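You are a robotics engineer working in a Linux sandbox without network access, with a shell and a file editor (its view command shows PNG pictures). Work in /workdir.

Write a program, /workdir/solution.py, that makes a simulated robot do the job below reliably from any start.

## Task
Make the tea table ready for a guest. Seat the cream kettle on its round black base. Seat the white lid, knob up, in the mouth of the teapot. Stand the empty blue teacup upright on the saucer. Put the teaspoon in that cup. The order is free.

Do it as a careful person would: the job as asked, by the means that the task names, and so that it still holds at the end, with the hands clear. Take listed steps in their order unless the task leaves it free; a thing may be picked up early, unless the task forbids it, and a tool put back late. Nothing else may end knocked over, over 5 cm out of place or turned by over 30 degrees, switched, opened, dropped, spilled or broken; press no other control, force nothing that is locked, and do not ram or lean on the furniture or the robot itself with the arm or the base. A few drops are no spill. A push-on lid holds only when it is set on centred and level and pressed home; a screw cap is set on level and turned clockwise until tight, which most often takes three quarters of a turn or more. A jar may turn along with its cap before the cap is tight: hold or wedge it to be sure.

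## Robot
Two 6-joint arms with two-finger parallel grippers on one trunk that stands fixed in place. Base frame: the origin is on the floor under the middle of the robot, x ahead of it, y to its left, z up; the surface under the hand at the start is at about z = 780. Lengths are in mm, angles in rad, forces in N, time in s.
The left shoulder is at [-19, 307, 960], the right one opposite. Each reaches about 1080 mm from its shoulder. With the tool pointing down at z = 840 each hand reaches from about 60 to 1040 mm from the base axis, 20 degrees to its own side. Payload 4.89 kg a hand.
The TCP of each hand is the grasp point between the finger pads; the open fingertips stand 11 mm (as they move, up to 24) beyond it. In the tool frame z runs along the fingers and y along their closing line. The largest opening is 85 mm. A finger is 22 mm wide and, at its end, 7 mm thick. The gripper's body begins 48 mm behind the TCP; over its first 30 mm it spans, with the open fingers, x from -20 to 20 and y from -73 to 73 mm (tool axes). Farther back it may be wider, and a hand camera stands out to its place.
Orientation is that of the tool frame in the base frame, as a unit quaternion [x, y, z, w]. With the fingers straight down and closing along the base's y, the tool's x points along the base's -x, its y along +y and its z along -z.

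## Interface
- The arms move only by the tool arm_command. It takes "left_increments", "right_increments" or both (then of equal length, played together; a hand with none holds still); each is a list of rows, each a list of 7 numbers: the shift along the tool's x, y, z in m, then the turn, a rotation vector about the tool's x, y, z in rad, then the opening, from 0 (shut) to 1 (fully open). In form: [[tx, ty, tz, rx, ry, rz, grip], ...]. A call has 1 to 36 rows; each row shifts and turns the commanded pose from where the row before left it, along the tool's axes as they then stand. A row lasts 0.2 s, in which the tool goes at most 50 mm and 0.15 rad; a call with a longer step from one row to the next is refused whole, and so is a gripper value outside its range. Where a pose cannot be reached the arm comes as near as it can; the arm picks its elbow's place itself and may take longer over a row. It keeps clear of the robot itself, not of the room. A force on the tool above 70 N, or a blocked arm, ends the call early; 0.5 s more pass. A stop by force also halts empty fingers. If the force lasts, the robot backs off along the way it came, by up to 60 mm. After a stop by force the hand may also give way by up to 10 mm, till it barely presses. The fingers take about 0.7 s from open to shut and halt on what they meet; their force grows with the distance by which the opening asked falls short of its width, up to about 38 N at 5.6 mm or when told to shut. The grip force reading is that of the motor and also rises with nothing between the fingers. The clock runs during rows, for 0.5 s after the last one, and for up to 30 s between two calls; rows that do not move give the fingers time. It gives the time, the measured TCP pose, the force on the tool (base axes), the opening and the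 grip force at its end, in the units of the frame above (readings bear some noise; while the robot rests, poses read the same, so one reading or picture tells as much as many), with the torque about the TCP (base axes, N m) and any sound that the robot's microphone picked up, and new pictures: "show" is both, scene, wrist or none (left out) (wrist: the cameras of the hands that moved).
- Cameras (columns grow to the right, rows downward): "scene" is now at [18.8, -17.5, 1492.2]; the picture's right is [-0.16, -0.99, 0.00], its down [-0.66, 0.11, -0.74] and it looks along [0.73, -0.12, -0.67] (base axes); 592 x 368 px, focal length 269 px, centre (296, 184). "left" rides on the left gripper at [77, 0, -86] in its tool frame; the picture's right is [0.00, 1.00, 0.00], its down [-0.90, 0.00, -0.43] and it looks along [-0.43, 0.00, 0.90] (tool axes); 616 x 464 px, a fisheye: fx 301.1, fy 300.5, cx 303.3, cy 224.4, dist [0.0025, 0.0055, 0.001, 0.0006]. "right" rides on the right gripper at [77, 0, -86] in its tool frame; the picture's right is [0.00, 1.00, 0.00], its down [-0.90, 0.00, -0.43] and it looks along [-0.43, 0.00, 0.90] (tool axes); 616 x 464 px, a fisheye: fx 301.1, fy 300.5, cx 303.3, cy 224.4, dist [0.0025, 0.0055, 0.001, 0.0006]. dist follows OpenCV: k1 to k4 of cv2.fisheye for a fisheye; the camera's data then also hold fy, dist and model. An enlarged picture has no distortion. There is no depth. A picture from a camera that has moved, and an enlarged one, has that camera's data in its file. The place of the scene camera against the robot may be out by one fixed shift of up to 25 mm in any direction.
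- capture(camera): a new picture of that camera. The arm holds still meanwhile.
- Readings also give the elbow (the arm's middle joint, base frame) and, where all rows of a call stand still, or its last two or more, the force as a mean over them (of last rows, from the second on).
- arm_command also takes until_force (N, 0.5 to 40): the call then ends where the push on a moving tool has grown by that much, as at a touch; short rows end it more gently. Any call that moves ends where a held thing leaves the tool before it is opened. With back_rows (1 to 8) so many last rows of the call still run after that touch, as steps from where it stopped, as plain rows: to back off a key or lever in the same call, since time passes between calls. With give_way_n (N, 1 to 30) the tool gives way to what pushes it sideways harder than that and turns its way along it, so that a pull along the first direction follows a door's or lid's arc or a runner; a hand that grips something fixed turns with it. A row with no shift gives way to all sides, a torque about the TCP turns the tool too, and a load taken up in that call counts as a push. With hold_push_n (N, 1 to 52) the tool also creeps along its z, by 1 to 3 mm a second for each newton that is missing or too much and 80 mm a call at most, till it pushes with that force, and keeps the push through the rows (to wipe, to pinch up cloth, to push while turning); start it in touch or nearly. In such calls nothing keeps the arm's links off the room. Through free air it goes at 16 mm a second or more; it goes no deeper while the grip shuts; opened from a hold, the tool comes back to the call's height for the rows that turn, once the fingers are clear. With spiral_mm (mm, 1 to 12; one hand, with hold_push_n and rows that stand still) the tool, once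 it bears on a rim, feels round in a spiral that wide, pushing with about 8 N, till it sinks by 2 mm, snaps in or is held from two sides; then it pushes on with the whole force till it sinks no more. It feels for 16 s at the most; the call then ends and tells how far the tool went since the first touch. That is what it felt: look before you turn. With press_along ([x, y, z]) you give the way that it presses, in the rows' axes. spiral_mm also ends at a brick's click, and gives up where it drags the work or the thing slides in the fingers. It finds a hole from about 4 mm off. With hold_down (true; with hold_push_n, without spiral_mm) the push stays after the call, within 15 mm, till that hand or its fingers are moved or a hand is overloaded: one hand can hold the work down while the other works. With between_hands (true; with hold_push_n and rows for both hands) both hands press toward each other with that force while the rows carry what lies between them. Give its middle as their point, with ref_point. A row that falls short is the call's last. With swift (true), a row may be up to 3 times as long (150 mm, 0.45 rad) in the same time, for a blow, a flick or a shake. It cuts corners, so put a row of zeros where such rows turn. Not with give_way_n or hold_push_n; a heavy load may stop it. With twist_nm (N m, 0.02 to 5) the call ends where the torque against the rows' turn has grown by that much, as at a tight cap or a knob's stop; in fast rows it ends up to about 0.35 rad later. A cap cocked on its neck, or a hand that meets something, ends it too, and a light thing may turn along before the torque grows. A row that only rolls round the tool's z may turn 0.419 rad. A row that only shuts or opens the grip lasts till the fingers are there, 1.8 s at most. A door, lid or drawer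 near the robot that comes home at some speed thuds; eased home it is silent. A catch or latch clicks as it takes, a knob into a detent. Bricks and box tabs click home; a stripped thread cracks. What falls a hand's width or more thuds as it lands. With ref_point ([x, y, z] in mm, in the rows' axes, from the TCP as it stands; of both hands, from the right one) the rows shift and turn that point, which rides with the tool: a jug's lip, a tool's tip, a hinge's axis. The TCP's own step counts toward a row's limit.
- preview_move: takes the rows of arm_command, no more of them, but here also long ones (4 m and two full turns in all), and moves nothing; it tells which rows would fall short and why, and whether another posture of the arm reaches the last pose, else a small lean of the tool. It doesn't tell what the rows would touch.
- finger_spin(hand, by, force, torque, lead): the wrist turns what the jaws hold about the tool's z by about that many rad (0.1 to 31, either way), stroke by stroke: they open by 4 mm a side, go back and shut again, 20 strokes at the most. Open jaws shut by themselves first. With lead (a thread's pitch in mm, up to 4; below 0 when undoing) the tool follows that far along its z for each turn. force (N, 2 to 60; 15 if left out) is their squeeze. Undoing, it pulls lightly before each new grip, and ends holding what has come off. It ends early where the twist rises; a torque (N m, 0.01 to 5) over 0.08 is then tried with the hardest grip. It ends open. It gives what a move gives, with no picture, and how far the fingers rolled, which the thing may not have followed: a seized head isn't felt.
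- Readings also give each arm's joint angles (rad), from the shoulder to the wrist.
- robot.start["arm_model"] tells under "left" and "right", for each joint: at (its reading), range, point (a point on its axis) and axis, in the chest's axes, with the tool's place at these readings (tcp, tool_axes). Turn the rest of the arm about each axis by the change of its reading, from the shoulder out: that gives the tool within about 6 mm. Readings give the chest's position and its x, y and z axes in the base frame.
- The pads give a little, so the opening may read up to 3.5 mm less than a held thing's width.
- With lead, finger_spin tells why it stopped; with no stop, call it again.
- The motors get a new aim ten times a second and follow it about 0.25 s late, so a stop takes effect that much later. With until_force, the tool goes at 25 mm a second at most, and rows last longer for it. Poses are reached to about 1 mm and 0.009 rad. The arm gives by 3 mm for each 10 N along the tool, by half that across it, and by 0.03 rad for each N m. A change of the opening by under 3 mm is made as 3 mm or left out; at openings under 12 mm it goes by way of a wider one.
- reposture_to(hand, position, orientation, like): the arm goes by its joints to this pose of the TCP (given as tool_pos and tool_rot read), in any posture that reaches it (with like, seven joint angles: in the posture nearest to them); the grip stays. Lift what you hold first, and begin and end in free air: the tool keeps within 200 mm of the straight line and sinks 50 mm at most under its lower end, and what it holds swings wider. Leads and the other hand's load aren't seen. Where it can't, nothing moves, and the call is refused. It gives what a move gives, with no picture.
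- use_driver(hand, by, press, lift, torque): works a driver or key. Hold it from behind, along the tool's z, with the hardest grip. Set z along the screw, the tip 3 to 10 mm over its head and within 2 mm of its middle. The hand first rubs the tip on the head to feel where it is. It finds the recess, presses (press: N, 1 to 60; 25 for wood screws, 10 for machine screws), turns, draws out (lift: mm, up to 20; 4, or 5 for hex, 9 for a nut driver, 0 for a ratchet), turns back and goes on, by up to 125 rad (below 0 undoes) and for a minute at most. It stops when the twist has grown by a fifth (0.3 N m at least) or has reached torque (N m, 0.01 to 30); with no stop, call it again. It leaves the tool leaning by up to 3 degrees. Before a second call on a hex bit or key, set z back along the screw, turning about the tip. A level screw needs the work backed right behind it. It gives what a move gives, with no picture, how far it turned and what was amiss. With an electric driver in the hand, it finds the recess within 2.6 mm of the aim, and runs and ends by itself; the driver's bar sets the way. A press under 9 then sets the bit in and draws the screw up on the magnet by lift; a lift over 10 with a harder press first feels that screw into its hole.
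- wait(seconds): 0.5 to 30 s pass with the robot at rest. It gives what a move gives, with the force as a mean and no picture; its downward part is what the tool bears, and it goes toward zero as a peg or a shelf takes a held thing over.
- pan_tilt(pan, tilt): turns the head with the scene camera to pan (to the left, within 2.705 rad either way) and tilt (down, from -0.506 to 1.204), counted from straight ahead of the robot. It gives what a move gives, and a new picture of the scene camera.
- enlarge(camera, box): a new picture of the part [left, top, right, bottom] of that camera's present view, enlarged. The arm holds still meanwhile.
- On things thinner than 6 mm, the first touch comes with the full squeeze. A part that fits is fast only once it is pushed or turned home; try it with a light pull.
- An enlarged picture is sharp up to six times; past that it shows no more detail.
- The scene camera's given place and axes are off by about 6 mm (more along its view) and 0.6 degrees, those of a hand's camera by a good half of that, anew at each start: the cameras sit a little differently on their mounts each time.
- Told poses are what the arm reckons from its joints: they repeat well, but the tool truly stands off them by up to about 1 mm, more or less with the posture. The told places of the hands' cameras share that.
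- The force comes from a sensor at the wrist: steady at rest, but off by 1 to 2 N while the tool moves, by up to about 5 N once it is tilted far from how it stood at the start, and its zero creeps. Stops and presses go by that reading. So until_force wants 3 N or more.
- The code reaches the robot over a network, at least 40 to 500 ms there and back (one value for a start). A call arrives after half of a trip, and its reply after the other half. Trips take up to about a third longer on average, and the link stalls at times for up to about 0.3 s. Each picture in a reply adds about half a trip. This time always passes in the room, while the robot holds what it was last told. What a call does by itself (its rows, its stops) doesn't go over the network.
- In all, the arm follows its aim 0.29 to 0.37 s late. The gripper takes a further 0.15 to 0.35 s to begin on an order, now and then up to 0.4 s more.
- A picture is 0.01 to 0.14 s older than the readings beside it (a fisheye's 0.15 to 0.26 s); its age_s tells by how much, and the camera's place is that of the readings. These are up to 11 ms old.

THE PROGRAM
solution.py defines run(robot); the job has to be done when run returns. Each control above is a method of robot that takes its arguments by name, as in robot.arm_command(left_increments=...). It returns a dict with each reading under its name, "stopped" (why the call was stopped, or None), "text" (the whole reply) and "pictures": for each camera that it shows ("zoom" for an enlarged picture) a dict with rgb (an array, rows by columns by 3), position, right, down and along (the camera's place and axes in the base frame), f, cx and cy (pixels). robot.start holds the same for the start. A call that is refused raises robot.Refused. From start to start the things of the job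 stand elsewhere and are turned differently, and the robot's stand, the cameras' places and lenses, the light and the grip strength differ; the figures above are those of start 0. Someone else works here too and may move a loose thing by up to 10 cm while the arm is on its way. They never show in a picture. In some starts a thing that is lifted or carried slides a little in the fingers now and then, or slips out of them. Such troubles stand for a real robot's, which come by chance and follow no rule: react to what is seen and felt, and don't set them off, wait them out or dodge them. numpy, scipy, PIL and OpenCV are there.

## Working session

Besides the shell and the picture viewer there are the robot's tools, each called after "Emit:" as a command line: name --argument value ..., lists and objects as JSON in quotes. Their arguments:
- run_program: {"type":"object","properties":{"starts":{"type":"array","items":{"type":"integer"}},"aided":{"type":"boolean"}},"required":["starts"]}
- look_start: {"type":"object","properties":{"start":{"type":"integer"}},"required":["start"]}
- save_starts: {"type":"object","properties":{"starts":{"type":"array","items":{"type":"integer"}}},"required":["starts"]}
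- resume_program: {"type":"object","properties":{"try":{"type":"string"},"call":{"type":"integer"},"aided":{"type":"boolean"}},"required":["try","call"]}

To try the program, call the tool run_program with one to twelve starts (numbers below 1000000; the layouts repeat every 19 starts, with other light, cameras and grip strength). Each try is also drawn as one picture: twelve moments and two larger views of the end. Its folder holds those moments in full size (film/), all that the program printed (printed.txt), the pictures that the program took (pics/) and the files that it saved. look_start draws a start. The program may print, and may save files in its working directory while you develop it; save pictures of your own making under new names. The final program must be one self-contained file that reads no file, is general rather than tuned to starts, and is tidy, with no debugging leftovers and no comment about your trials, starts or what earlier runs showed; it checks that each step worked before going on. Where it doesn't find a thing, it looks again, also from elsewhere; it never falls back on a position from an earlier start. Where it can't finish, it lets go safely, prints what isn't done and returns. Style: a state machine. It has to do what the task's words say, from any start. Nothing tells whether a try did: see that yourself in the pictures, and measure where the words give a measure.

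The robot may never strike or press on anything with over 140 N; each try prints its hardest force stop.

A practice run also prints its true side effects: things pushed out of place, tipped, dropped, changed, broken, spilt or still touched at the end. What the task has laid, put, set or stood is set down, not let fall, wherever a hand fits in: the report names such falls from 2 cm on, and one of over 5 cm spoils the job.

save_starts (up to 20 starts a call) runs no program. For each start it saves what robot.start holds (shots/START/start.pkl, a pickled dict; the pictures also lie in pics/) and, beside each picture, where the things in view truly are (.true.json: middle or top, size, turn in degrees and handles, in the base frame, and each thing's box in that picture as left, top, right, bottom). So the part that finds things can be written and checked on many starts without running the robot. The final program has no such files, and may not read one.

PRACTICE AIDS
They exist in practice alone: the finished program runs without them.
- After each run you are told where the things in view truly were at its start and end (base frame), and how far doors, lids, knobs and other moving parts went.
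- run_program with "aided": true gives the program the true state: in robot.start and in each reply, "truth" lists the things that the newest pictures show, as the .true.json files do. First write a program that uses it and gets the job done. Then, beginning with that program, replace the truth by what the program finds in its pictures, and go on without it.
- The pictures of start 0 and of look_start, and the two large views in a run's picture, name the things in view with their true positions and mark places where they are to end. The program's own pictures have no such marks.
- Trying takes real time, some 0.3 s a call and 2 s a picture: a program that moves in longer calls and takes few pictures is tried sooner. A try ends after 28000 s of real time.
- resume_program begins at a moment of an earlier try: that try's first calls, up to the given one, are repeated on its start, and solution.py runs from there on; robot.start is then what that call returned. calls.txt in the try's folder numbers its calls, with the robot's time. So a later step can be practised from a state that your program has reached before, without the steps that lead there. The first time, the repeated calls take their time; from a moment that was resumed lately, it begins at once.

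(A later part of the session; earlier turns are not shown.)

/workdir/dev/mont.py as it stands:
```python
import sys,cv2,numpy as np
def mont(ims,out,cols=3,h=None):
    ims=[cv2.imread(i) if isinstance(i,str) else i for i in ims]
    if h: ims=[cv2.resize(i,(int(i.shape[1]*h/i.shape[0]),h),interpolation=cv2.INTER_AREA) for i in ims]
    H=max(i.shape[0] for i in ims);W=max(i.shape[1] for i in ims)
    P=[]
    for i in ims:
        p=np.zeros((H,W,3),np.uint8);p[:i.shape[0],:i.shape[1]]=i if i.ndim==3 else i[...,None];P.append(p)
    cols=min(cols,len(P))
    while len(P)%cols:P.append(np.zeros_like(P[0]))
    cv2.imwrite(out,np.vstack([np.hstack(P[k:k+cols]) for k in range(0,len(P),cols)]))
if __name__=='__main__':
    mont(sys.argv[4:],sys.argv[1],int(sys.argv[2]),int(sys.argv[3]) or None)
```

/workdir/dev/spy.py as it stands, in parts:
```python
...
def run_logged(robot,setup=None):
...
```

```bash
cd /workdir && cat parts/50_arm.py
```

```text
# ---------------------------------------------------------------- the arm and the room

JOINTS = [0, 1, 3, 4, 5, 6]
RETREATS = [(70, 0), (0, 90), (60, 80), (20, 200), (150, 60), (150, 200), (260, 150), (260, 300)]
VIEW_CHANGES = sorted(
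    (lean + 0.4 * abs(swing) + farther / 500 + 0.15 * abs(spin), lean, swing, farther, spin)
    for lean, swing, farther, spin in product(
        np.arange(0, 1.1, 0.1), (0, -0.3, 0.3, -0.6, 0.6), (0, 60, 130), (0, -1.4, 1.4)))


class Kinematics:
    """A six-joint arm with three parallel joints. Works on whole arrays of poses or postures."""

    def __init__(self, start, side):
        model = start["arm_model"][side]
        points, axes = np.array(model["point"])[JOINTS], np.array(model["axis"])[JOINTS]
        self.sign = 1.0 if side == "right" else -1.0
        self.shoulder = points[0] + start["chest position"]
        self.upper, self.fore = length(np.cross(points[2:4] - points[1:3], axes[1]))
        self.offset = abs((points[4] - points[0]) @ axes[1])
        self.wrist = abs((points[5] - points[4]) @ axes[4])
        self.hand = abs((model["tcp"] - points[4]) @ axes[5])
        self.low, self.high = np.array(model["range"])[JOINTS].T + [[0.08], [-0.08]]

    def outward(self, point):
        return bearing(point - self.shoulder)

    def forward(self, q):
        """The tool's poses, and spheres that enclose the links."""
        azimuth = self.sign * q[:, 0]
        out, inward = heading(azimuth), self.sign * heading(azimuth + np.pi / 2)

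        def pitched(angle):
            return out * np.sin(angle)[:, None] + UP * np.cos(angle)[:, None]

        elbow = self.shoulder + self.upper * pitched(q[:, 1])
        bend = elbow + self.fore * pitched(q[:, 1] + q[:, 2])
        pitch = q[:, 1] + q[:, 2] - q[:, 3]
        link = pitched(pitch + np.pi / 2)
        first = bend + self.offset * inward
        second = first + self.wrist * link
        z = inward * np.cos(q[:, 4:5]) - pitched(pitch) * np.sin(q[:, 4:5])
        x = -link * np.cos(q[:, 5:]) - self.sign * np.cross(z, link) * np.sin(q[:, 5:])
        tools = np.tile(np.eye(4), (len(q), 1, 1))
        tools[:, :3] = np.stack([x, np.cross(z, x), z, second + self.hand * z], -1)
        balls = [(elbow, 70), (elbow + self.offset * inward, 75), (bend - 10 * inward, 55),
                 ((bend + first) / 2, 50), (first - 15 * link, 55), ((first + second) / 2, 50),
                 (second - 15 * z, 55)]
        balls += [(elbow + share * (bend - elbow), 55) for share in (0.2, 0.4, 0.6, 0.8)]
        return tools, np.stack([np.c_[centre, np.full(len(q), radius)] for centre, radius in balls], 1)

    def inverse(self, tools, flipped):
        """The joint angles for these poses, and whether each is within easy reach."""
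        x, z = tools[:, :3, 0], tools[:, :3, 2]
        second = tools[:, :3, 3] - self.hand * z - self.shoulder
        radius = np.maximum(length(second[:, :2]), self.offset)
        azimuth = bearing(second) - self.sign * np.arcsin(self.offset / radius)
        out, inward = heading(azimuth), self.sign * heading(azimuth + np.pi / 2)
        way = -1.0 if flipped else 1.0
        q5 = way * np.arccos(np.clip(dot(z, inward), -1, 1))
        pitch = np.arctan2(-way * dot(z, out), -way * z[:, 2])
        link = out * np.cos(pitch)[:, None] - UP * np.sin(pitch)[:, None]
        first = second - self.wrist * link
        ahead, above = dot(first, out), first[:, 2]
        cosine = (ahead ** 2 + above ** 2 - self.upper ** 2 - self.fore ** 2) / (2 * self.upper * self.fore)
        q3 = np.arccos(np.clip(cosine, -1, 1))
        q2 = np.arctan2(ahead, above) - np.arctan2(self.fore * np.sin(q3), self.upper + self.fore * np.cos(q3))
        middle = (self.low[3] + self.high[3]) / 2
        q4 = middle + wrap(q2 + q3 - pitch - middle)
        q6 = self.sign * np.arctan2(-dot(x, np.cross(z, link)), -dot(x, link))
        q = np.stack([self.sign * azimuth, q2, q3, q4, q5, q6], -1)
        easy = (q3 > 0.22) & (np.abs(np.sin(q5)) > 0.3) & (radius > 300)
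        return q, easy & (q > self.low).all(-1) & (q < self.high).all(-1)


def gripper_balls(opening):
    """Spheres (x, y, z, radius) in the tool frame that enclose the hand and its camera."""
    tip, half = fingertip(opening), opening / 2
    finger = np.array([(6, half + 3.5, tip - 5, 5), (-6, half + 3.5, tip - 5, 5),
                       (5, half + 5, tip - 18, 7), (-5, half + 5, tip - 18, 7),
                       (0, half + 15, tip - 40, 16), (0, half / 2 + 34, -45, 18), (0, 42 + opening / 10, -68, 22)])
    body = [(0, 0, -70, 26), (0, 0, -100, 42), (0, 0, -145, 44), (0, 0, -195, 48),
            (-42, 0, -85, 22), (55, 0, -100, 14), (81, 0, -95, 22)]
    return np.vstack([finger, finger * [1, -1, 1, 1], body])


class Room:
    """What is in the way: the table, upright cylinders on it, walls behind it and furniture beside it."""

    def __init__(self, table):
        self.table = table
        self.things = {}
        self.walls = []
        for axis, way in product((0, 1), (-1, 1)):
            normal = way * table.pose[:3, axis]
            distance = normal @ table.pose[:3, 3] + TABLE_SIZE[axis] / 2
            if distance > 0:
                self.walls.append((normal, distance + 25, axis == 0))

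    def clearance(self, balls, without=(), floor=True):
        """The least distance of the spheres (last but one axis) from the room."""
        centres, z = balls[..., :3], balls[..., 2]
        free = np.hypot(np.maximum(self.table.inset(centres) + 230, 0), np.maximum(z - TABLE_Z - 100, 0))
        if floor:
            free = np.minimum(free, z - TABLE_Z)
        for normal, distance, has_shelf in self.walls:
            ahead = distance - centres @ normal
            depth, under = (170, 1360) if has_shelf else (50, 1300)
            free = np.minimum(free, np.minimum(ahead, np.maximum(ahead - depth, under - z)))
        return (np.minimum(free, self.distance(centres, without)) - balls[..., 3]).min(-1)

    def cylinders(self, without):
        return np.reshape([row for name, rows in self.things.items() if name not in without for row in rows], (-1, 5))

    def distance(self, points, without=()):
        """How far each point is from the things on the table."""
        x, y, radius, low, high = self.cylinders(without).T
        aside = np.hypot(points[..., 0:1] - x, points[..., 1:2] - y) - radius
        over = np.maximum(low - points[..., 2:], points[..., 2:] - high)
        outside = np.hypot(np.maximum(aside, 0), np.maximum(over, 0))
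        return (outside + np.minimum(np.maximum(aside, over), 0)).min(-1, initial=np.inf)


class Arm:
    """One arm with its hand and camera: plans its ways through the room and follows them."""

    def __init__(self, robot, side, room):
        self.robot, self.side, self.room = robot, side, room
        self.kinematics = Kinematics(robot.start, side)
        self.state = robot.start
        self.opening = min(self.width, FULL_OPENING)
        self.camera_error = np.zeros(6)
        self.load = np.zeros((0, 4))

    def reading(self, name):
        return np.array(self.state[f"{self.side}_{name}"], float)

    @property
    def tool(self):
        return pose(self.reading("tool_pos"), Rotation.from_quat(self.reading("tool_rot")).as_matrix())

    @property
    def posture(self):
        return self.reading("joint angles")[JOINTS]

    @property
    def flipped(self):
        return self.posture[4] < 0

    @property
    def width(self):
        return float(self.reading("width"))

    @property
    def burden(self):
        return -self.reading("contact_force")[2]

    def clearance(self, postures, opening, load=None, without=(), floor=True):
        tools, links = self.kinematics.forward(postures)
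        hand = placed(tools, np.vstack([gripper_balls(opening), self.load if load is None else load]))
        return np.minimum(self.room.clearance(links, without), self.room.clearance(hand, without, floor))

    def leeway(self, tools, opening, flipped=False, load=None, **options):
        """The least clearance on the way through these poses; far below zero if out of reach."""
        postures, easy = self.kinematics.inverse(tools, flipped)
        if not easy.all() or (np.abs(np.diff(postures, axis=0)) > 1).any():
            return -1000.0
        return self.clearance(postures, opening, load, **options).min()

    def command(self, rows, **options):
        self.state = self.robot.arm_command(**{f"{self.side}_increments": rows}, **options)
        return self.state["stopped"]

    def follow(self, tools, step, force=None):
        """Move through the poses by that many mm a row, easing in and out. Tells why it stopped."""
        options = {"until_force": force} if force else {}
        tools = np.concatenate([self.tool[None], tools])
        spins = Rotation.from_matrix(tools[:, :3, :3])
        legs = np.maximum(length(np.diff(tools[:, :3, 3], axis=0)) / step,
                          (spins[:-1].inv() * spins[1:]).magnitude() / min(0.135, step / 150))
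        way = np.r_[0, np.cumsum(legs + 1e-9)]
        count = int(way[-1]) + (3 if step > 5 and way[-1] > 1 else 1)
        pace = np.minimum(1, (np.minimum(np.arange(count), np.arange(count)[::-1]) + 1) / 3 + (step <= 5))
        at = np.minimum(np.r_[0, np.cumsum(pace)] / pace.sum() * way[-1], way[-1])
        spins = Slerp(way, spins)(at)
        places = np.stack([np.interp(at, way, tools[:, i, 3]) for i in range(3)], -1)
        rows = np.c_[spins[:-1].inv().apply(np.diff(places, axis=0)) / 1000,
                     (spins[:-1].inv() * spins[1:]).as_rotvec(),
                     np.full(count, self.opening / FULL_OPENING)].tolist()
        for first in range(0, count, 36):
            stopped = self.command(rows[first:first + 36], **options)
            if stopped:
                return stopped
        return None

    def move(self, tools, step=45.0, force=None):
        """Follow the poses to their end, or raise."""
        tools = tools.reshape(-1, 4, 4)
        stopped = self.follow(tools, step, force)
        if stopped:
            raise Trouble(f"a move was cut short ({stopped})")
        if length(self.tool[:3, 3] - tools[-1, :3, 3]) > 12:
            raise Trouble("a move fell short of its goal")

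    def feel(self, tool, step, force):
        """Move slowly to a pose, but stop at a touch. Tells how much of the way is left."""
        stopped = self.follow(tool.reshape(-1, 4, 4), step, force)
        return length(self.tool[:3, 3] - tool.reshape(-1, 4, 4)[-1, :3, 3]) if stopped else 0.0

    def settle(self, goal):
        """Take out what the last move left over."""
        for _ in range(2):
            rest = np.linalg.inv(self.tool) @ goal
            if length(rest[:3, 3]) > 0.7 or length(turn_vector(rest[:3, :3])) > 0.005:
                self.move(goal, 10)

    def set_opening(self, opening):
        self.opening = opening
        self.command([[0, 0, 0, 0, 0, 0, opening / FULL_OPENING]] * 2)

    def rest(self, seconds=0.5):
        self.state = self.robot.wait(seconds=seconds)

    def retreats(self, posture):
        """The posture itself, and those with the tool raised and drawn toward the robot."""
        tool = self.kinematics.forward(posture[None])[0][0]
        home = -heading(self.kinematics.outward(tool[:3, 3]))
        tools = np.array([shifted(tool, up * UP + back * home) for up, back in RETREATS])
        postures, easy = self.kinematics.inverse(tools, posture[4] < 0)
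        return [posture, *postures[easy & (np.abs(postures[:, 5] - posture[5]) < 1.5)]]

    def escape(self, posture, opening):
        """Postures that lead from this one into the open, each the roomiest in plain reach of the last."""
        way = [posture]
        for spread in (0.1, 0.2, 0.3, 0.3, 0.3):
            near = way[-1] + spread * TRIALS[1:300] ** 3
            near = np.r_[way[-1:], near[self.kinematics.inverse(self.kinematics.forward(near)[0], posture[4] < 0)[1]]]
            free = np.array([self.clearance(leg, opening) for leg in np.linspace(way[-1], near, 8)])
            if free[0, 0] < 80:
                way.append(near[np.where(free.min(0) > min(free[0, 0] - 0.5, 20), free[-1], -np.inf).argmax()])
        return way

    def route(self, goal):
        """Postures from here to the goal's posture that keep clear of the room, or None."""
        opening = max(self.opening, min(self.width, FULL_OPENING))
        at_ends = self.clearance(np.stack([self.posture, goal]), opening).min()
        best = (min(at_ends - 1, 8.0), None)
        for tight in (False, True):
            out, back = (self.escape(end, opening) if tight else [end] for end in (self.posture, goal))
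            ways = [out + [a, b] + back[::-1] for a, b in product(self.retreats(out[-1]), self.retreats(back[-1]))]
            for way in sorted(ways, key=lambda way: length(np.diff(way, axis=0)[:, :4]).sum()):
                postures = trace(way, 0.04)
                best = max(best, (self.clearance(postures, opening).min(), postures), key=lambda entry: entry[0])
                if best[1] is not None and best[0] >= min(at_ends - 1, 20.0):
                    return best[1]
        return best[1]

    def go(self, tool, flipped=False):
        """Bring the tool to a pose in free air."""
        if flipped != self.flipped:
            self.flip_wrist()
        postures, easy = self.kinematics.inverse(tool[None], flipped)
        way = self.route(postures[0]) if easy[0] else None
        if way is None:
            raise Trouble("no clear way for the arm")
        self.move(np.concatenate([self.kinematics.forward(way)[0], tool[None]]))

    def rest_pose(self, flipped):
        """A pose high over the table and close to the robot."""
        azimuth = self.kinematics.outward(self.room.table.pose[:3, 3]) - self.kinematics.sign * 0.2
        return pose(self.kinematics.shoulder + 600 * heading(azimuth) + 330 * UP,
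                    tool_axes(azimuth, 1.2, np.pi * flipped))

    def flip_wrist(self):
        """Change to the wrist's other posture."""
        flipped = self.flipped
        self.go(self.rest_pose(flipped), flipped)
        after = self.rest_pose(not flipped)
        like = np.insert(self.kinematics.inverse(after[None], not flipped)[0][0], 2, 0.0)
        self.state = self.robot.reposture_to(
            hand=self.side, position=after[:3, 3].tolist(), like=like.tolist(),
            orientation=Rotation.from_matrix(after[:3, :3]).as_quat().tolist())
        if self.flipped == flipped:
            raise Trouble("the wrist did not change its posture")

    def snap(self, centre=None, radius=None):
        """An undistorted picture of the ball around the centre, or of all ahead of the fingers."""
        lens, tool = self.robot.start["pictures"][self.side], self.tool
        height, width = lens["rgb"].shape[:2]
        box = np.array([0.16 * width, 0, 0.84 * width, 0.66 * height])
        if centre is not None:
            ray = apply(np.linalg.inv(tool), centre) - CAMERA_AT
            side = np.array([ray[1], ray @ np.cross(CAMERA_ALONG, [0, 1, 0])])
            middle = (lens["cx"], lens["cy"]) + lens["f"] * unit(side) * np.arctan2(length(side), ray @ CAMERA_ALONG)
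            half = lens["f"] * np.clip(radius / length(ray), 0.15, 0.7)
            middle = np.clip(middle, 30, (width - 30, height - 30))
            box = np.clip(np.r_[middle - half, middle + half], 0, (width, height, width, height))
        reply = self.robot.enlarge(camera=self.side, box=[int(edge) for edge in box])
        picture = Picture(reply["pictures"]["zoom"], tool, min(self.width, FULL_OPENING))
        picture.correct(self.camera_error)
        picture.balance(self.room.table)
        return picture

    def view_pose(self, centre, azimuth, lean, distance, roll=0.0):
        """The pose from which the camera sees the centre clear of the fingers, leaning by that much."""
        aim = turn([0, -0.2, 0]) @ UP
        axes = tool_axes(azimuth, lean, roll) @ turn([0, 0.2, 0])
        return pose(centre - axes @ (CAMERA_AT + distance * aim), axes)

    def look_at(self, centre, radius, distance, lean=0.0, aside=0.0, roll=0.0, without=()):
        """Take a picture from the free viewpoint that comes nearest to the one asked for."""
        azimuth = self.kinematics.outward(centre) + aside
        targets = centre + ring(radius / 2, 0.0, 8)
        best = (np.inf, None)
        for cost, more, swing, farther, spin in VIEW_CHANGES:
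            if cost >= best[0]:
                break
            tool = self.view_pose(centre, azimuth + swing, lean + more, distance + farther, roll + spin)
            if self.leeway(tool[None], FULL_OPENING) > 25:
                sight = np.linspace(apply(tool, CAMERA_AT), targets, 25)[:-2]
                hidden = (self.room.distance(sight, without) < 0).any(0).mean()
                best = min(best, (cost + 1.5 * hidden, tool), key=lambda entry: entry[0])
        if best[1] is None:
            raise Trouble("no free viewpoint")
        self.go(best[1])
        self.rest()
        return self.snap(centre, radius)
```

```bash
cd /workdir && cat parts/20_picture.py parts/40_shapes.py parts/45_find.py
```

```text
# ---------------------------------------------------------------- pictures

class Picture:
    """A picture with its camera. Colours are held as log(red/green), log(blue/green), log(green)."""

    def __init__(self, data, tool=None, opening=FULL_OPENING):
        self.data, self.tool, self.opening = data, tool, opening
        self.size = np.array(data["rgb"].shape[1::-1])
        self.smooth = cv2.GaussianBlur(data["rgb"].astype(np.float32), (0, 0), 0.8)
        log = np.log(self.smooth + 4)
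        self.colour = np.dstack([log[..., 0] - log[..., 1], log[..., 2] - log[..., 1], log[..., 1]])
        self.table_colour = np.array([0.27, -0.13, 4.8], np.float32)
        self.layers = {}
        self.correct(np.zeros(6))

    def correct(self, error):
        """Place the camera as told, plus a shift and a turn along its own axes."""
        told = np.column_stack([self.data[axis] for axis in ("right", "down", "along")])
        self.position = self.data["position"] + told @ error[:3]
        self.axes = told @ turn(error[3:])

    def project(self, points):
        local = (points - self.position) @ self.axes
        side, depth = local[..., :2], local[..., 2:]
        if self.data.get("model") == "fisheye":
            flat = unit(side) * np.arctan2(length(side)[..., None], depth)
        else:
            flat = side / np.maximum(depth, 1e-3)
        return flat * self.data["f"] + (self.data["cx"], self.data["cy"])

    def rays(self, pixels):
        """The rays of these pixels of an undistorted picture."""
        side = (pixels - np.array([self.data["cx"], self.data["cy"]])) / self.data["f"]
        return unit(side @ self.axes[:, :2].T + self.axes[:, 2])

    def on_level(self, pixels, z):
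        rays = self.rays(pixels)
        return self.position + rays * ((z - self.position[2]) / rays[..., 2:])

    def read(self, layer, pixels):
        count = pixels.size // 2
        grid = np.resize((pixels - 0.5).astype(np.float32), (count // 1000 + 1, 1000, 2))
        values = cv2.remap(layer, grid, None, cv2.INTER_LINEAR, borderMode=cv2.BORDER_REPLICATE)
        return values.reshape(-1, *layer.shape[2:])[:count].reshape(pixels.shape[:-1] + layer.shape[2:])

    def shows(self, points):
        """Which points lie in the picture, not hidden by the fingers."""
        pixels = self.project(points)
        seen = (pixels > 6).all(-1) & (pixels < self.size - 6).all(-1)
        if self.tool is not None:
            eye, local = (apply(np.linalg.inv(self.tool), p) for p in (self.position, points))
            rays = local - eye
            for x, reach in ((13.0, fingertip(self.opening) + 3), (-11.0, fingertip(self.opening) + 3),
                             (22.0, -12.0)):
                share = (x - eye[0]) / np.minimum(rays[..., 0], -1e-6)
                y, z = eye[1] + share * rays[..., 1], eye[2] + share * rays[..., 2]
                seen &= (share > 1) | (z > reach) | ((np.abs(y) < self.opening / 2 - 3) & (z > -28))
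        return seen

    def pinkness(self):
        """Per pixel, from 0 to 1: could this be the table top, in whatever light?"""
        red, blue, bright = np.moveaxis(self.colour, -1, 0)
        return (ramp(red, 0.1, 0.17) * ramp(red, 0.48, 0.4) * ramp(red + blue, -0.02, 0.06)
                * ramp(blue, -0.3, -0.23) * ramp(bright, 3.7, 4.0))

    def balance(self, table):
        """Take the table's colour in this picture as the measure for all other colours."""
        points = table.grid(10.0).reshape(-1, 3)
        pixels = self.project(points[self.shows(points)])
        if len(pixels):
            pink = self.read(self.colour, pixels)[self.read(self.pinkness(), pixels) > 0.5]
            if len(pink) > 15:
                self.table_colour = np.median(pink, axis=0)

    def layer(self, colour):
        """Per pixel, from 0 to 1: how well it has this colour, and whether the room shows there."""
        if not self.layers:
            red, blue, bright = np.moveaxis(self.colour - self.table_colour, -1, 0)
            grey, slope = ramp(red, -0.06, -0.12), np.hypot(*np.gradient(bright + blue))
            layers = {
                "table": ramp(np.abs(red), 0.11, 0.06) * ramp(bright, -1.1, -0.8),
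                "grey": grey,
                "pale": grey * ramp(bright, -0.6, -0.1),
                "shade": grey * ramp(bright, 0.0, -0.5),
                "dark": ramp(bright, -0.5, -0.85) * ramp(red, 0.15, 0.05),
                "tea": ramp(red, 0.12, 0.25) * ramp(bright, -0.4, -0.8),
                "blue": spread_out(ramp(blue - red, 0.24, 0.32) * ramp(blue, 0.03, 0.08), 3),
                "flower": spread_out(ramp(np.abs(red), 0.12, 0.25), 6),
                "edge": spread_out(ramp(slope, 0.015, 0.04), 2)}
            pixels = level_grid((0, 0), self.size, 8, 0).transpose(1, 0, 2)[..., :2] + 4
            free = self.shows(self.position + 1000 * self.rays(pixels)).astype(np.float32)
            free = cv2.resize(free, None, fx=8, fy=8)[:self.size[1], :self.size[0]]
            self.layers = {name: np.dstack([layer * free, free]).astype(np.float32) for name, layer in layers.items()}
        return self.layers[colour]


def spread_out(layer, pixels):
    return cv2.blur(cv2.dilate(layer, np.ones((2 * pixels - 1,) * 2)), (pixels + 1,) * 2)


def ramp(value, zero, one):
    return np.clip((value - zero) / (one - zero), 0, 1)


def level_grid(low, high, spacing, z):
    x, y = np.meshgrid(np.arange(low[0], high[0], spacing), np.arange(low[1], high[1], spacing),
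                       indexing="ij")
    return np.stack([x, y, np.full_like(x, z, float)], -1)


class Table:
    """The table top; its frame lies in its middle, x along the long side."""

    def __init__(self, x, y, yaw):
        self.pose = standing(x, y, yaw=yaw)
        self.inverse = np.linalg.inv(self.pose)

    def grid(self, spacing, margin=0.0):
        half = TABLE_SIZE / 2 + margin
        return apply(self.pose, level_grid(-half, half, spacing, 0.0))

    def inset(self, points):
        """How far the points lie inside the table's outline."""
        return (TABLE_SIZE / 2 - np.abs(apply(self.inverse, points)[..., :2])).min(-1)


def find_table(pictures):
    """The rectangle of the table's size that is pink inside and not pink around it."""
    pinkness = [picture.pinkness() for picture in pictures]

    def search(x, y, yaws, reach, spacing):
        best = (-np.inf, None)
        inner = np.round(TABLE_SIZE / spacing / 2).astype(int) * 2 + 1
        outer = inner + 2 * int(60 / spacing)
        for yaw in yaws:
            points = Table(x, y, yaw).grid(spacing, reach + 60)
            vote, weight = 0, 1e-6
            for picture, pink in zip(pictures, pinkness):
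                trust = picture.shows(points) * (0.1 if picture.tool is None else 1.0)
                vote = vote + trust * (picture.read(pink, picture.project(points)) - 0.3)
                weight = weight + trust
            vote = vote / np.maximum(weight, 0.25)
            inside, around = (cv2.boxFilter(vote, -1, tuple(size[::-1].tolist()), normalize=False,
                                            borderType=cv2.BORDER_CONSTANT) for size in (inner, outer))
            score = (2 * inside - around) / inner.prod()
            at = np.unravel_index(score.argmax(), score.shape)
            best = max(best, (score[at], (*points[at][:2], yaw)), key=lambda entry: entry[0])
        return best

    _, (x, y, yaw) = search(700, 0, np.radians(np.arange(-90, 90, 5)), 800, 20.0)
    _, (x, y, yaw) = search(x, y, yaw + np.radians(np.arange(-6, 7, 1.5)), 60, 8.0)
    score, place = search(x, y, yaw + np.radians(np.arange(-1, 1.1, 0.5)), 20, 5.0)
    return Table(*place) if score > 0.08 else None


# ---------------------------------------------------------------- the things and their shapes

def flat(corners, yaw=0.0):
    """Points given as (radius, height) in an upright plane through the axis."""
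    radius, height = np.asarray(corners, float).T
    return radius[:, None] * heading(yaw) + height[:, None] * UP


def rings(corners, count):
    return np.concatenate([ring(radius, height, count, i) for i, (radius, height) in enumerate(corners)])


def mirrored(half):
    return np.r_[half, (np.array(half) * [1, -1, 1])[::-1]]


class Shape:
    """A round body with tubes on it. Its frame stands in the middle of its foot, x toward its handle.

    profile: (radius, height) from foot to top. hollow: radius and floor of the space inside.
    rims: circles that show as edges from all sides. tubes: (centre line, radius).
    fittings: (offset, shape) of round parts off its axis. bulges: further spheres that take up room.
    patches and marks: (colour, points) that tell where it stands and how it is turned.
    sure: the least score with which it counts as found. match: the least share of its contour on edges.
    """

    def __init__(self, name, patches=(), marks=(), profile=(), hollow=(0, 999), rims=(), tubes=(), fittings=(),
                 bulges=(), sure=0.4, match=0.6):
        self.name, self.patches, self.marks, self.sure, self.match = name, patches, marks, sure, match
        self.hollow, self.rims, self.fittings = hollow, rims, fittings
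        self.profile = np.array(profile, float).reshape(-1, 2)
        self.tubes = [(trace(corners, 4.0), radius) for corners, radius in tubes]
        self.extras = np.array([(*centre, max(radius, 3.0)) for corners, radius in tubes
                                for centre in trace(corners, 1.5 * max(radius, 8.0))] + list(bulges)).reshape(-1, 4)
        skin = [(*centre, 4.0) for radius, height in (trace(profile, 14.0) if profile else ())
                for centre in ring(max(radius - 4, 0), max(height, 4), 1 + int(radius / 2))]
        self.balls = np.r_[self.extras, np.reshape(skin, (-1, 4))]
        self.middle = (self.balls[:, :3].min(0) + self.balls[:, :3].max(0)) / 2
        self.size = (length(self.balls[:, :3] - self.middle) + self.balls[:, 3]).max()

    def cylinders(self, place):
        """Upright cylinders (x, y, radius, low, high) that enclose it."""
        found = [(x, y, radius, z - radius, z + radius) for x, y, z, radius in placed(place[None], self.extras)[0]]
        for (r0, z0), (r1, z1) in zip(self.profile, self.profile[1:]):
            x, y, z = apply(place, (z0 + z1) / 2 * UP)
            half = abs(z1 - z0) / 2 + max(r0, r1) * np.sin(tilt_of(place))
            found.append((x, y, max(r0, r1), z - half, z + half))
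        return np.array(found)

    def hides(self, eye, points):
        """Which points the round body hides from the eye."""
        if not len(self.profile):
            return np.zeros(len(points), bool)
        radius, height = self.profile.T
        rays, reach = unit(eye - points), np.hypot(radius.max(), np.ptp(height) / 2)
        entry = np.maximum(dot(self.middle * UP - points, rays) - reach, 0)
        way = points + (entry + np.linspace(1.2, np.sqrt(2 * reach), 36)[:, None] ** 2)[..., None] * rays
        r, z = length(way[..., :2]), way[..., 2]
        outside_hollow = np.maximum(r - self.hollow[0], self.hollow[1] - z)
        return (np.minimum(np.interp(z, height, radius, -9, -9) - r, outside_hollow) > 0.5).any(0)

    def contour(self, eye):
        """The points that the eye sees as edges, each with the direction across its edge."""
        found = [np.hstack(part.contour(eye - offset)) + (*offset, 0, 0, 0) for offset, part in self.fittings]

        def add(centres, tangents, radius=0.0):
            across = unit(np.cross(tangents, eye - centres))
            found.extend(np.c_[centres + radius * way * across, way * across] for way in (1, -1)[:1 + (radius > 0)])

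        def circle(radius, height):
            points = ring(radius, height, 20 + int(radius))
            return points, np.cross(UP, points), unit(points * [1, 1, 0])

        for centres, radius in self.tubes:
            add(centres, np.gradient(centres, axis=0), radius)
        for rim in self.rims:
            add(*circle(*rim)[:2])
        if not len(self.profile):
            return np.hsplit(np.concatenate(found), 2)
        faces = np.r_[[(0, -1)], unit(np.diff(self.profile, axis=0) @ [[0, -1], [1, 0]]), [(0, 1)]]
        for corner, below, above in zip(self.profile, faces, faces[1:]):
            points, tangents, out = circle(*corner)
            turning = np.prod([dot(out * face[0] + UP * face[1], eye - points) for face in (below, above)], 0) < 0
            if tuple(corner) not in self.rims:
                add(points[turning], tangents[turning])
        for low, high, (out, up) in zip(self.profile, self.profile[1:], faces[1:]):
            cosine = (low[0] - up * (eye[2] - low[1]) / (out + 1e-9)) / (length(eye[:2]) + 1e-9)
            for way in (-1, 1) if abs(cosine) < 1 else ():
                side = flat(trace([low, high], 4.0)[1:], bearing(eye) + way * np.arccos(cosine))
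                add(side, flat([high - low], bearing(side[0])))
        found = np.concatenate(found)
        return np.hsplit(found[~self.hides(eye, found[:, :3])], 2)


CUP_FORM = dict(
    profile=[(21.8, 0), (24, 8), (36.7, 21.8), (40.9, 47), (41.7, 55.5)], hollow=(38.5, 20),
    rims=[(41.7, 55.5), (38.8, 55.5)])
CUP = Shape(
    "cup", **CUP_FORM, tubes=[(flat([(43, 48), (53, 52), (61, 48), (63, 38), (55, 26), (40, 20)]), 3.6)],
    patches=[("blue", rings([(40, 55)], 20)), ("grey", rings([(12, 55), (28, 55)], 8))],
    marks=[("blue", flat([(49, 51), (53, 52), (57, 50), (61, 48), (63, 42)]))])
FULL_CUP = Shape(
    "full cup", **CUP_FORM, bulges=[(0, 0, 5, 52)],
    patches=[("tea", rings([(5, 40), (15, 40)], 6)), ("grey", rings([(35, 52)], 12))])
SAUCER = Shape(
    "saucer", profile=[(40, 0), (68, 15.5)], hollow=(66, 4), rims=[(68, 15.5), (39.4, 5.2)],
    patches=[("table", rings([(53, 12)], 12)), ("edge", rings([(68, 15.5)], 24)), ("flower", rings([(18, 5)], 8))],
    match=0.55)
SPOON = Shape(
    "spoon", tubes=[(mirrored([(118, 0, 2.5), (115, 4.4, 2.5), (103, 4.5, 2), (88, 4.2, 3.5), (68, 3.1, 7.8),
                               (48, 2, 12.2), (33, 1.6, 12.6), (24, 3.2, 10.8), (18, 8.9, 9.5), (10, 12.6, 10),
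                               (0, 13.9, 10), (-10, 11.5, 10.2), (-18, 7, 10.8), (-22, 0, 10.8)]), 0.0)],
    bulges=[(0, 0, 8, 8)],
    patches=[("grey", rings([(3, 9), (9, 9)], 5)), ("table", rings([(30, 5)], 12))],
    marks=[("grey", flat(trace([(68, 8), (88, 3.5), (112, 2)], 6))),
           ("table", mirrored(trace([(40, 13, 4), (115, 15, 2)], 15)))], sure=0.5)
LID_KNOB = [(6, 24.8), (5, 29), (9.7, 33.5), (9.2, 38.4), (6.9, 40.4)]
LID = Shape(  # Its knob counts twice, as its edge hardly shows against the teapot.
    "lid", profile=[(36, 0), (36, 7), (42.8, 8.4), (42.8, 10.5), (27, 18), *LID_KNOB],
    fittings=[((0, 0, 0), Shape("knob", profile=LID_KNOB))],
    patches=[("pale", rings([(15, 21), (35, 14)], 10)), ("table", rings([(54, 8)], 16))], sure=0.6, match=0.48)
TEAPOT = Shape(
    "teapot", profile=[(44.6, 0), (53, 11.6), (67.7, 41), (70.8, 57), (69.4, 73.5), (61.6, 99.5), (55.7, 107),
                       (42.6, 111.5), (41.5, 117.5)], hollow=(39.5, 90), rims=[(39.1, 117), (39.1, 111)],
    tubes=[(flat([(72, 93), (90, 95), (107, 88), (118, 72), (112, 54), (90, 39), (70, 30)]), 8.0),
           (flat([(-90, 66), (-107, 96), (-121, 115)]), 8.0)],
    patches=[("pale", rings([(50, 109), (45, 112)], 10)), ("shade", rings([(10, 117), (26, 117)], 6)),
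             ("table", rings([(100, 10)], 16))],
    marks=[("pale", flat([(80, 95), (92, 95), (104, 90), (114, 79), (118, 68), (-100, 85), (-115, 107)]))],
    match=0.5)
BASE = Shape(
    "base", profile=[(89.8, 2), (89.8, 23)], hollow=(80, 16), rims=[(89.8, 23)],
    patches=[("dark", rings([(30, 20), (60, 20), (82, 22)], 10)), ("table", rings([(104, 12)], 16))])
KETTLE = Shape(
    "kettle", profile=[(78.3, 3.5), (78.9, 18.4), (70.3, 103), (59.6, 193.8), (58.5, 196.8), (58.7, 200.1),
                       (52.7, 204.7), (22, 208)], rims=[(78.9, 18.4), (59.6, 193.8), (58.5, 196.8)],
    tubes=[(flat([(66, 178), (96.8, 180.2), (110.5, 174.6), (119.8, 162.1), (122.1, 150.2), (125.2, 69.6),
                  (123, 57.5), (112, 46), (84, 38)]), 11.3), (mirrored([(61.4, 13, 199.4)]), 3.2)],
    fittings=[((-12.7, 0, 0), Shape("knob", profile=[(5.7, 209.4), (4.6, 214.7), (10.5, 219), (10.7, 224.3),
                                                     (8.5, 227)]))],
    bulges=[(-13, 0, 218, 14), (-62, 0, 188, 16), (49, -81, 20, 12), (58, -97, 20, 18)],
    patches=[("dark", rings([(15, 206), (45, 202)], 8)), ("pale", rings([(68, 130), (75, 60)], 12))],
    marks=[("dark", flat(trace([(80, 180), (111, 175), (122.5, 150), (126, 72)], 15)))], match=0.55)
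SHAPES = (KETTLE, BASE, TEAPOT, CUP, FULL_CUP, LID, SAUCER, SPOON)


# ---------------------------------------------------------------- finding things

TRIALS = np.r_[np.zeros((1, 6)), np.random.default_rng(0).uniform(-1, 1, (2500, 6))]


def likeness(patches, places, pictures):
    """From 0 to 1 for each place: do the patches have their colours there?"""
    score = np.ones(len(places))
    for colour, points in patches:
        points = placed(places, points)
        hits, seen = np.moveaxis(sum(p.read(p.layer(colour), p.project(points)).mean(1) for p in pictures), -1, 0)
        score *= np.maximum(hits, 0) / np.maximum(seen, 0.4)
    return score ** (1 / len(patches))


def edge_strength(picture, points, across, offsets):
    """How much of an edge there is, from 0 to 1, at these offsets across each point."""
    pixels = picture.project(points[:, None] + offsets[:, None] * across[:, None])
    step = unit(pixels[:, -1:] - pixels[:, :1])
    change = picture.read(picture.smooth, pixels + step) - picture.read(picture.smooth, pixels - step)
    change = length(change @ [[2, 0, 0], [-2, -2, 1], [0, 2, 0]])
    return change / (change + 19)


def visible_contour(shape, place, picture, others=()):
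    """The contour's points and directions as far as the picture shows them, and what share that is."""
    points, across = shape.contour(apply(np.linalg.inv(place), picture.position))
    points, across = apply(place, points), across @ place[:3, :3].T
    seen = picture.shows(points)
    for other, other_place in others:
        seen &= ~other.hides(*(apply(np.linalg.inv(other_place), p) for p in (picture.position, points)))
    return points[seen], across[seen], seen.mean()


def fit_edges(shape, place, pictures, leeway, others=()):
    """Move the shape, by about its leeway (3 shifts, 3 turns), till its contour lies on edges.

    Gives the place and the share of the visible contour that then has an edge.
    """
    leeway, moved, grain, share = np.array(leeway, float), np.zeros(6), 0.25, 0.0
    for searching in (True, False, False):
        centre = apply(place, shape.middle * UP)
        reach = leeway[:3].max() + leeway[3:].max() * shape.size + 2 if searching else 4.0
        offsets = np.arange(-reach, reach, grain)
        slopes, strengths, blur = [], [], []
        for picture in pictures:
            points, across, seen = visible_contour(shape, place, picture, others)
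            if seen:
                slopes.append(np.c_[across, np.cross(points - centre, across)] * leeway)
                strengths.append(edge_strength(picture, points, across, offsets))
                blur.append(0.4 + length(points - picture.position) / picture.data["f"])
        if sum(map(len, slopes)) < 20:
            return place, 0.0
        slopes, strengths, blur = map(np.concatenate, (slopes, strengths, blur))
        rows, step = np.arange(len(slopes)), np.zeros(6)
        for scale in (1.0, 0.35, 0.12) if searching else ():
            smooth = gaussian_filter1d(strengths, 0.1 * reach * scale / grain, axis=1)
            trials = step + scale * TRIALS
            at = np.clip((trials @ slopes.T + reach) / grain + 0.5, 0, len(offsets) - 1).astype(int)
            step = trials[(smooth[rows, at].mean(1) - 0.005 * dot(trials, trials)).argmax()]
        peaks = strengths * (strengths >= maximum_filter1d(strengths, 5, axis=1)) * (strengths > 0.25)
        for _ in range(4):
            miss = (offsets - (slopes @ step)[:, None]) / blur[:, None]
            support = peaks * np.exp(-miss ** 2 / 2)
            weights = support.max(1) / blur ** 2
            step = np.linalg.solve(slopes.T @ (slopes * weights[:, None]) + 4 * np.eye(6),
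                                   slopes.T @ (weights * offsets[support.argmax(1)]) - 4 * moved)
        share = (peaks * (np.abs(miss) < 1)).any(1).mean()
        moved += step
        spin = turn(step[3:] * leeway[3:])
        place = pose(centre + step[:3] * leeway[:3] + spin @ (place[:3, 3] - centre), spin @ place[:3, :3])
    return place, share


def fit_loose(shape, place, pictures, others=()):
    """Fit a thing that may have shifted or tipped any way, as in the fingers or on another thing."""
    best = (place, 0.0)
    for jolt in np.r_[np.zeros((1, 6)), np.eye(6), -np.eye(6)]:
        start = place @ pose(shape.middle + 12 * jolt[:3], turn(0.25 * jolt[3:])) @ pose(-shape.middle)
        best = max(best, fit_edges(shape, start, pictures, [7, 7, 7, 0.1, 0.1, 0.1], others), key=lambda fit: fit[1])
        if best[1] > 0.85:
            break
    return best


def tube_edges(shape, places, pictures):
    """How much of its tubes shows as edges, for a thing that stands on one spot, turned in these ways."""
    total, foot = np.zeros(len(places)), places[0, :3, 3]
    for (centres, radius), picture, way in product(shape.tubes, pictures, (1, -1)):
        centres = placed(places, centres[::2])
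        across = unit(np.cross(np.gradient(centres, axis=1), picture.position - centres)).reshape(-1, 3)
        points = centres.reshape(-1, 3) + way * radius * across
        seen = picture.shows(points)
        seen[seen] = ~shape.hides(picture.position - foot, points[seen] - foot)
        strength = edge_strength(picture, points, across, np.linspace(-1.5, 1.5, 4)).max(1)
        total += (seen * (strength - 0.25)).reshape(len(places), -1).sum(1)
    return np.maximum(total, 0)


def turned_right(shape, place, pictures):
    """The place of a thing that stands about here, turned so that its marks and tubes fit."""
    spins = np.array([spun(yaw) for yaw in np.arange(0, 2 * np.pi, 0.04)])
    if len(shape.profile):
        places = fit_edges(shape, place, pictures, [10, 10, 0, 0, 0, 0])[0] @ spins
        scores = tube_edges(shape, places, pictures)
    else:
        places, scores = np.concatenate([shifted(place, shift) @ spins for shift in (0, *ring(3.0, 0, 5))]), 1.0
    return places[(scores * likeness(shape.marks, places, pictures)).argmax()]


def find(shape, pictures, room, near=None, beside=()):
    """The most likely place of an upright thing on the table, and how sure it is (0 to 1)."""
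    points = room.table.grid(6.0).reshape(-1, 3)
    if near is not None:
        points = points[length(points[:, :2] - near[:2, 3]) < 150]
    points = points[room.distance(points + 8 * UP, [shape.name, "clutter", *beside]) > 5]
    places = np.tile(np.eye(4), (len(points), 1, 1))
    places[:, :3, 3] = points
    scores = likeness(shape.patches, places, pictures)
    best = (None, 0.0)
    for _ in range(4):
        if not len(scores) or scores.max() < max(0.25, best[1]):
            break
        place = places[scores.argmax()]
        scores[length(points - place[:3, 3]) < 25] = 0
        if shape.marks:
            place = turned_right(shape, place, pictures)
        place, share = fit_edges(shape, place, pictures, [10, 10, 0, 0, 0, 0.1 * bool(shape.marks)])
        sure = likeness([*shape.patches, *shape.marks], place[None], pictures)[0] * share
        best = max(best, (place, sure), key=lambda entry: entry[1])
    return best


def find_clutter(pictures, room):
    """Cylinders around whatever else stands on the table."""
    levels = np.arange(55, 240, 20)
    points = room.table.grid(8.0, -10)[None] + levels[:, None, None, None] * UP
    bare = seen = 0
    for picture in pictures:
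        votes = picture.layer("table").copy()
        for x, y, radius, low, high in room.cylinders(["clutter"]):
            corners = picture.project(rings([(radius + 5, low - 5), (radius + 5, high + 5)], 16) + (x, y, 0))
            if np.abs(corners).max() < 3000:
                cv2.fillConvexPoly(votes, cv2.convexHull(corners.astype(np.int32)), (0, 0))
        pixels = picture.project(points)
        table, free = np.moveaxis(picture.read(votes, pixels), -1, 0)
        before_table = room.table.inset(picture.on_level(pixels, TABLE_Z)) > 0
        bare, seen = bare + table * before_table, seen + free * before_table
    filled = (seen > 1.5) & (bare < 0.2 * seen)
    count, labels = cv2.connectedComponents(
        cv2.morphologyEx(filled[0].astype(np.uint8), cv2.MORPH_OPEN, np.ones((4, 4))))
    found = []
    for label in range(1, count):
        blob = labels == label
        (x, y), radius = cv2.minEnclosingCircle(points[0, blob, :2].astype(np.float32))
        solid = np.cumprod(filled[:, blob].mean(1) > 0.3).sum()
        found.append((x, y, max(radius + 12, 50), TABLE_Z, TABLE_Z + max(levels[solid - 1] + 10, 75)))
    return found
```

```bash
cd /workdir && cat dev/spy.py dev/pics.py dev/seg.sh dev/summ.py dev/ed.py; ls runs | tail -20; cat runs/023_start112/printed.txt; df -h . | tail -1
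```

```text
"""dev instrumentation: logs states, fits and truth"""
import sys,pickle,time; sys.path.insert(0,'/workdir/dev')
import core
from core import *
from ds import OFF,SH
np.set_printoptions(precision=1,suppress=True,linewidth=170)
TRUTH={};PICS=[];STEPS=[]
def tp(t):
    if t['name']=='kettle' and t['tilt']:
        y=np.radians(t['yaw']);th=max(t['foot_top_z'][1]-t['foot_top_z'][0]-196,0)/216
        c=np.array([*t['centre'][:2],np.mean(t['foot_top_z'])])+turn(y*UP)@turn([0,-th,0])@[-31.5,0,-98]
        return f"TRUE(nose down) {c[:2]} z{c[2]-840:.0f} yaw{t['yaw']:.0f} tilt{np.degrees(th):.1f}"
    y=np.radians(t['yaw']);c=np.array(t['centre'],float)-OFF[t['name']]*heading(y)
    return f"TRUE {c[:2]} z{t['foot_top_z'][0]-840:.0f} yaw{(t['yaw']+180*(t['name']=='teaspoon')+180)%360-180:.0f} tilt{t.get('tilt')}"
def ps(p): return 'None' if p is None else f"{p[:2,3]} z{p[2,3]-840:.1f} yaw{np.degrees(yaw_of(p)):.0f} tilt{np.degrees(tilt_of(p)):.1f}"
class Spy:
    trace=False
    def __init__(s,robot): s.r=robot;s.start=robot.start;s.Refused=robot.Refused;s.n=0;s.t=0;s.t0=time.time()
    def __getattr__(s,name):
        f=getattr(s.r,name)
        def call(**k):
            if s.n>700 or time.time()-s.t0>1500: raise RuntimeError('dev cap reached')
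            r=f(**k);s.n+=1;s.t=r.get('time_s',s.t)
            for t in r.get('truth') or []:
                if t['name']=='floral teacup' and (abs(t['yaw']-45)<.5 and t['centre'][1]>-30 or t['centre'][0]<350 or t['centre'][2]>1200): continue
                if t['name'] in SH: TRUTH[SH[t['name']]]=(s.n,t)
            if r.get('stopped'): print(f'     #{s.n} stopped: {r["stopped"][:150]}'.replace('the force on the tool changed by as much as was asked','TOUCH').split('TOUCH;')[0],[r.get(x+'_contact_force') for x in ('left','right') if x+'_increments' in k])
            if s.trace and name=='arm_command': print(f'     #{s.n}',*[np.array(r['right_'+x]) for x in ('tool_pos','contact_force','torque','width')],truth(KETTLE,s))
            return r
        return call
def truth(shape,spy):
    return tp(TRUTH[shape][1])+('' if TRUTH[shape][0]==spy.n else f' (old #{TRUTH[shape][0]})') if shape in TRUTH else ''
def instrument(robot):
    spy=Spy(robot);depth=[0]
    f0,e0,s0,o0=core.find,core.fit_edges,Arm.snap,Arm.set_opening
    def find(shape,pics,*a,**k):
        depth[0]+=1;p,s=f0(shape,pics,*a,**k);depth[0]-=1
        print(f'     find {shape.name} {s:.2f} {ps(p)}  {truth(shape,spy)}');return p,s
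    def fit(shape,place,pics,lee,*a,**k):
        p,s=e0(shape,place,pics,lee,*a,**k)
        if not depth[0]:
            print(f'     fit {shape.name} {s:.2f} {ps(p)} d{(p-place)[:3,3]}  {truth(shape,spy)}');FITS.append((spy.n,shape.name,place,p))
        return p,s
    FITS=[]
    l0=core.fit_loose
    def loose(shape,place,pics,*a,**k):
        depth[0]+=1;p,s=l0(shape,place,pics,*a,**k);depth[0]-=1
        print(f'     loose {shape.name} {s:.2f} {ps(p)} d{(p-place)[:3,3]}  {truth(shape,spy)}');FITS.append((spy.n,shape.name,place,p));return p,s
    core.fit_loose=loose
    def snap(self,*a,**k):
        p=s0(self,*a,**k);PICS.append(dict(n=spy.n,data=p.data,tool=p.tool,opening=p.opening,truth={s.name:t for s,(n,t) in TRUTH.items() if n==spy.n}));return p
    def so(self,o):
        f=self.reading('contact_force');o0(self,o)
        print(f'     #{spy.n} opening {o:.0f}: w {self.width:.1f} ff {self.reading("finger_force"):.0f} F {f}->{self.reading("contact_force")} tool {self.tool[:3,3]}')
    core.find,core.fit_edges,Arm.snap,Arm.set_opening=find,fit,snap,so
    for st in State:
        name=st.name.lower()
        if hasattr(TeaTable,name):
            def mk(g,name):
                def h(self,*a,**k):
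                    STEPS.append(1);assert len(STEPS)<250,'dev step cap';print(f'{name.upper()} {self.job.thing.name if self.job else ""} #{spy.n} t={spy.t:.0f}');return g(self,*a,**k)
                return h
            setattr(TeaTable,name,mk(getattr(TeaTable,name),name))
    def save(m):
        pickle.dump(dict(pics=PICS,fits=FITS,err=m.arm.camera_error,table=m.room.table.pose),open('log.pkl','wb'))
    return spy,save
def run_logged(robot,setup=None):
    out=sys.stdout;sys.stdout=open('log.txt','w',buffering=1)
    spy,save=instrument(robot);m=TeaTable(spy)
    if setup: setup(m)
    try: m.run()
    except Exception:
        import traceback;traceback.print_exc(file=sys.stdout);out.write(traceback.format_exc()[-300:])
    finally: save(m);sys.stdout.close();sys.stdout=out
"""montage of a run's zoom pictures between two times: python dev/pics.py 023_start112 t0 t1 [t0 t1 ...]"""
import sys,glob,cv2
from mont import mont
d='/workdir/runs/'+sys.argv[1];R=list(map(float,sys.argv[2:]))
calls=[l.split() for l in open(d+'/calls.txt') if 'enlarge' in l]
files=sorted(glob.glob(d+'/pics/*zoom.png'),key=lambda f:int(f.split('/')[-1].split('_')[0]));ims=[]
for c,f in zip(calls,files):
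    if any(a<=float(c[1])<=b for a,b in zip(R[::2],R[1::2])):
        im=cv2.imread(f);s=min(320/im.shape[1],250/im.shape[0]);im=cv2.resize(im,None,fx=s,fy=s,interpolation=cv2.INTER_AREA);cv2.putText(im,f'#{c[0]} {c[1]}',(3,14),0,.5,(0,255,255),1);ims.append(im)
mont(ims,'/tmp/v1.png',4)
# sh dev/seg.sh run from to : log lines between call numbers
awk -v a=$2 -v b=$3 '/^[A-Z_]+ .*#[0-9]+ t=/{match($0,/#[0-9]+/);n=substr($0,RSTART+1,RLENGTH-1)+0} n>=a&&n<b' /workdir/runs/$1/log.txt | sed 's/^     / /; s/  */ /g' | cut -c1-${4:-170}
"""compact summary of runs: python dev/summ.py 017"""
import sys,glob,re
for d in sorted(glob.glob(f'/workdir/runs/{sys.argv[1]}*')):
    try: L=open(d+'/log.txt').read().splitlines()
    except FileNotFoundError: continue
    out=[];job=None
    for l in L:
        m=re.match(r'([A-Z_]+) (\S*) ?#(\d+) t=(\d+)',l)
        if m:
            last=m
            if m[1] in('LOOK',): out.append(f'{m[2]}#{m[3]}')
            elif m[1] in('SURVEY','TURN','PARK','PUT_DOWN','INSPECT'): out.append(m[1])
        elif not l.startswith(' '): out.append('!!'+l[:110])
    print(d.split('/')[-1],' '.join(out),f'end #{last[3]} t={last[4]}')
def edit(p,*pairs):
    p='/workdir/parts/'+p;s=open(p).read()
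    for a,b in pairs:
        assert s.count(a)==1,(p,a,s.count(a))
        s=s.replace(a,b)
    open(p,'w').write(s)
def between(p,a,b,new):
    p='/workdir/parts/'+p;s=open(p).read()
    assert s.count(a)==1,(p,a,s.count(a));i=s.index(a);j=s.index(b,i+1) if b else len(s)
    open(p,'w').write(s[:i]+new+s[j:])
021_start13
021_start14
021_start2
021_start7
021_start8
022_start19
022_start22
022_start23
022_start24
022_start25
022_start28
022_start29
022_start30
022_start33
022_start35
023_start107
023_start110
023_start112
023_start113
023_start115
set_down: the cup did not come down to its seat
align: the cup is not seen in the fingers
grasp: a move was cut short (stopped in row 7 (right hand): the held thing left the tool; the commanded pose is now the measured one)
grasp: a move was cut short (stopped in row 7 (right hand): the held thing left the tool; the commanded pose is now the measured one)
/dev/vda        252G  2.0G   80G   3% /
```

```bash
cd /workdir && cp solution.py /workdir/dev/solution_023.py && cat > dev/driver.py <<'E'
import sys; sys.path.insert(0,'/workdir/dev')
from spy import *
def run(robot): run_logged(robot)
E
cp dev/driver.py solution.py; for s in 107 110 113 115; do echo == $s; cat runs/023_start$s/printed.txt | cut -c1-200; done; sed -n 40,75p runs/023_start112/calls.txt | cut -c1-160
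```

```text
== 107
set_down: the spoon is not seen in the fingers
== 110
grasp: the kettle has left the fingers
== 113
grasp: the fingers missed the cup
grasp: the fingers missed the spoon
grasp: the fingers missed the spoon
grasp: the fingers missed the spoon
== 115
grasp: a move was cut short (stopped in row 7 (right hand): the held thing left the tool; the commanded pose is now the measured one)
carry: a move was cut short (stopped in row 3 (right hand): the force on the tool changed by as much as was asked; the commanded pose now lies on the row's line, as far along as the tool got)
40 73.9 s arm_command
41 75.2 s wait
42 75.5 s enlarge
43 79.7 s arm_command
44 80.8 s arm_command
45 82.5 s arm_command
46 84.9 s arm_command
47 86.1 s wait
48 86.4 s enlarge
49 89.5 s arm_command
50 90.8 s wait
51 91.1 s enlarge
52 93.2 s arm_command
53 95.5 s arm_command
54 96.6 s arm_command
55 99.1 s arm_command
56 100.4 s wait
57 100.7 s enlarge
58 102.1 s wait
59 102.4 s enlarge
60 105.1 s arm_command
61 108.3 s arm_command
62 110.3 s arm_command
63 111.4 s arm_command
64 112.5 s arm_command
65 114.0 s arm_command
66 116.0 s arm_command
67 119.3 s arm_command
68 121.8 s arm_command
69 123.0 s wait
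70 123.3 s enlarge
71 125.9 s arm_command
72 127.2 s wait
73 127.5 s enlarge
74 130.1 s arm_command
75 132.8 s arm_command
```

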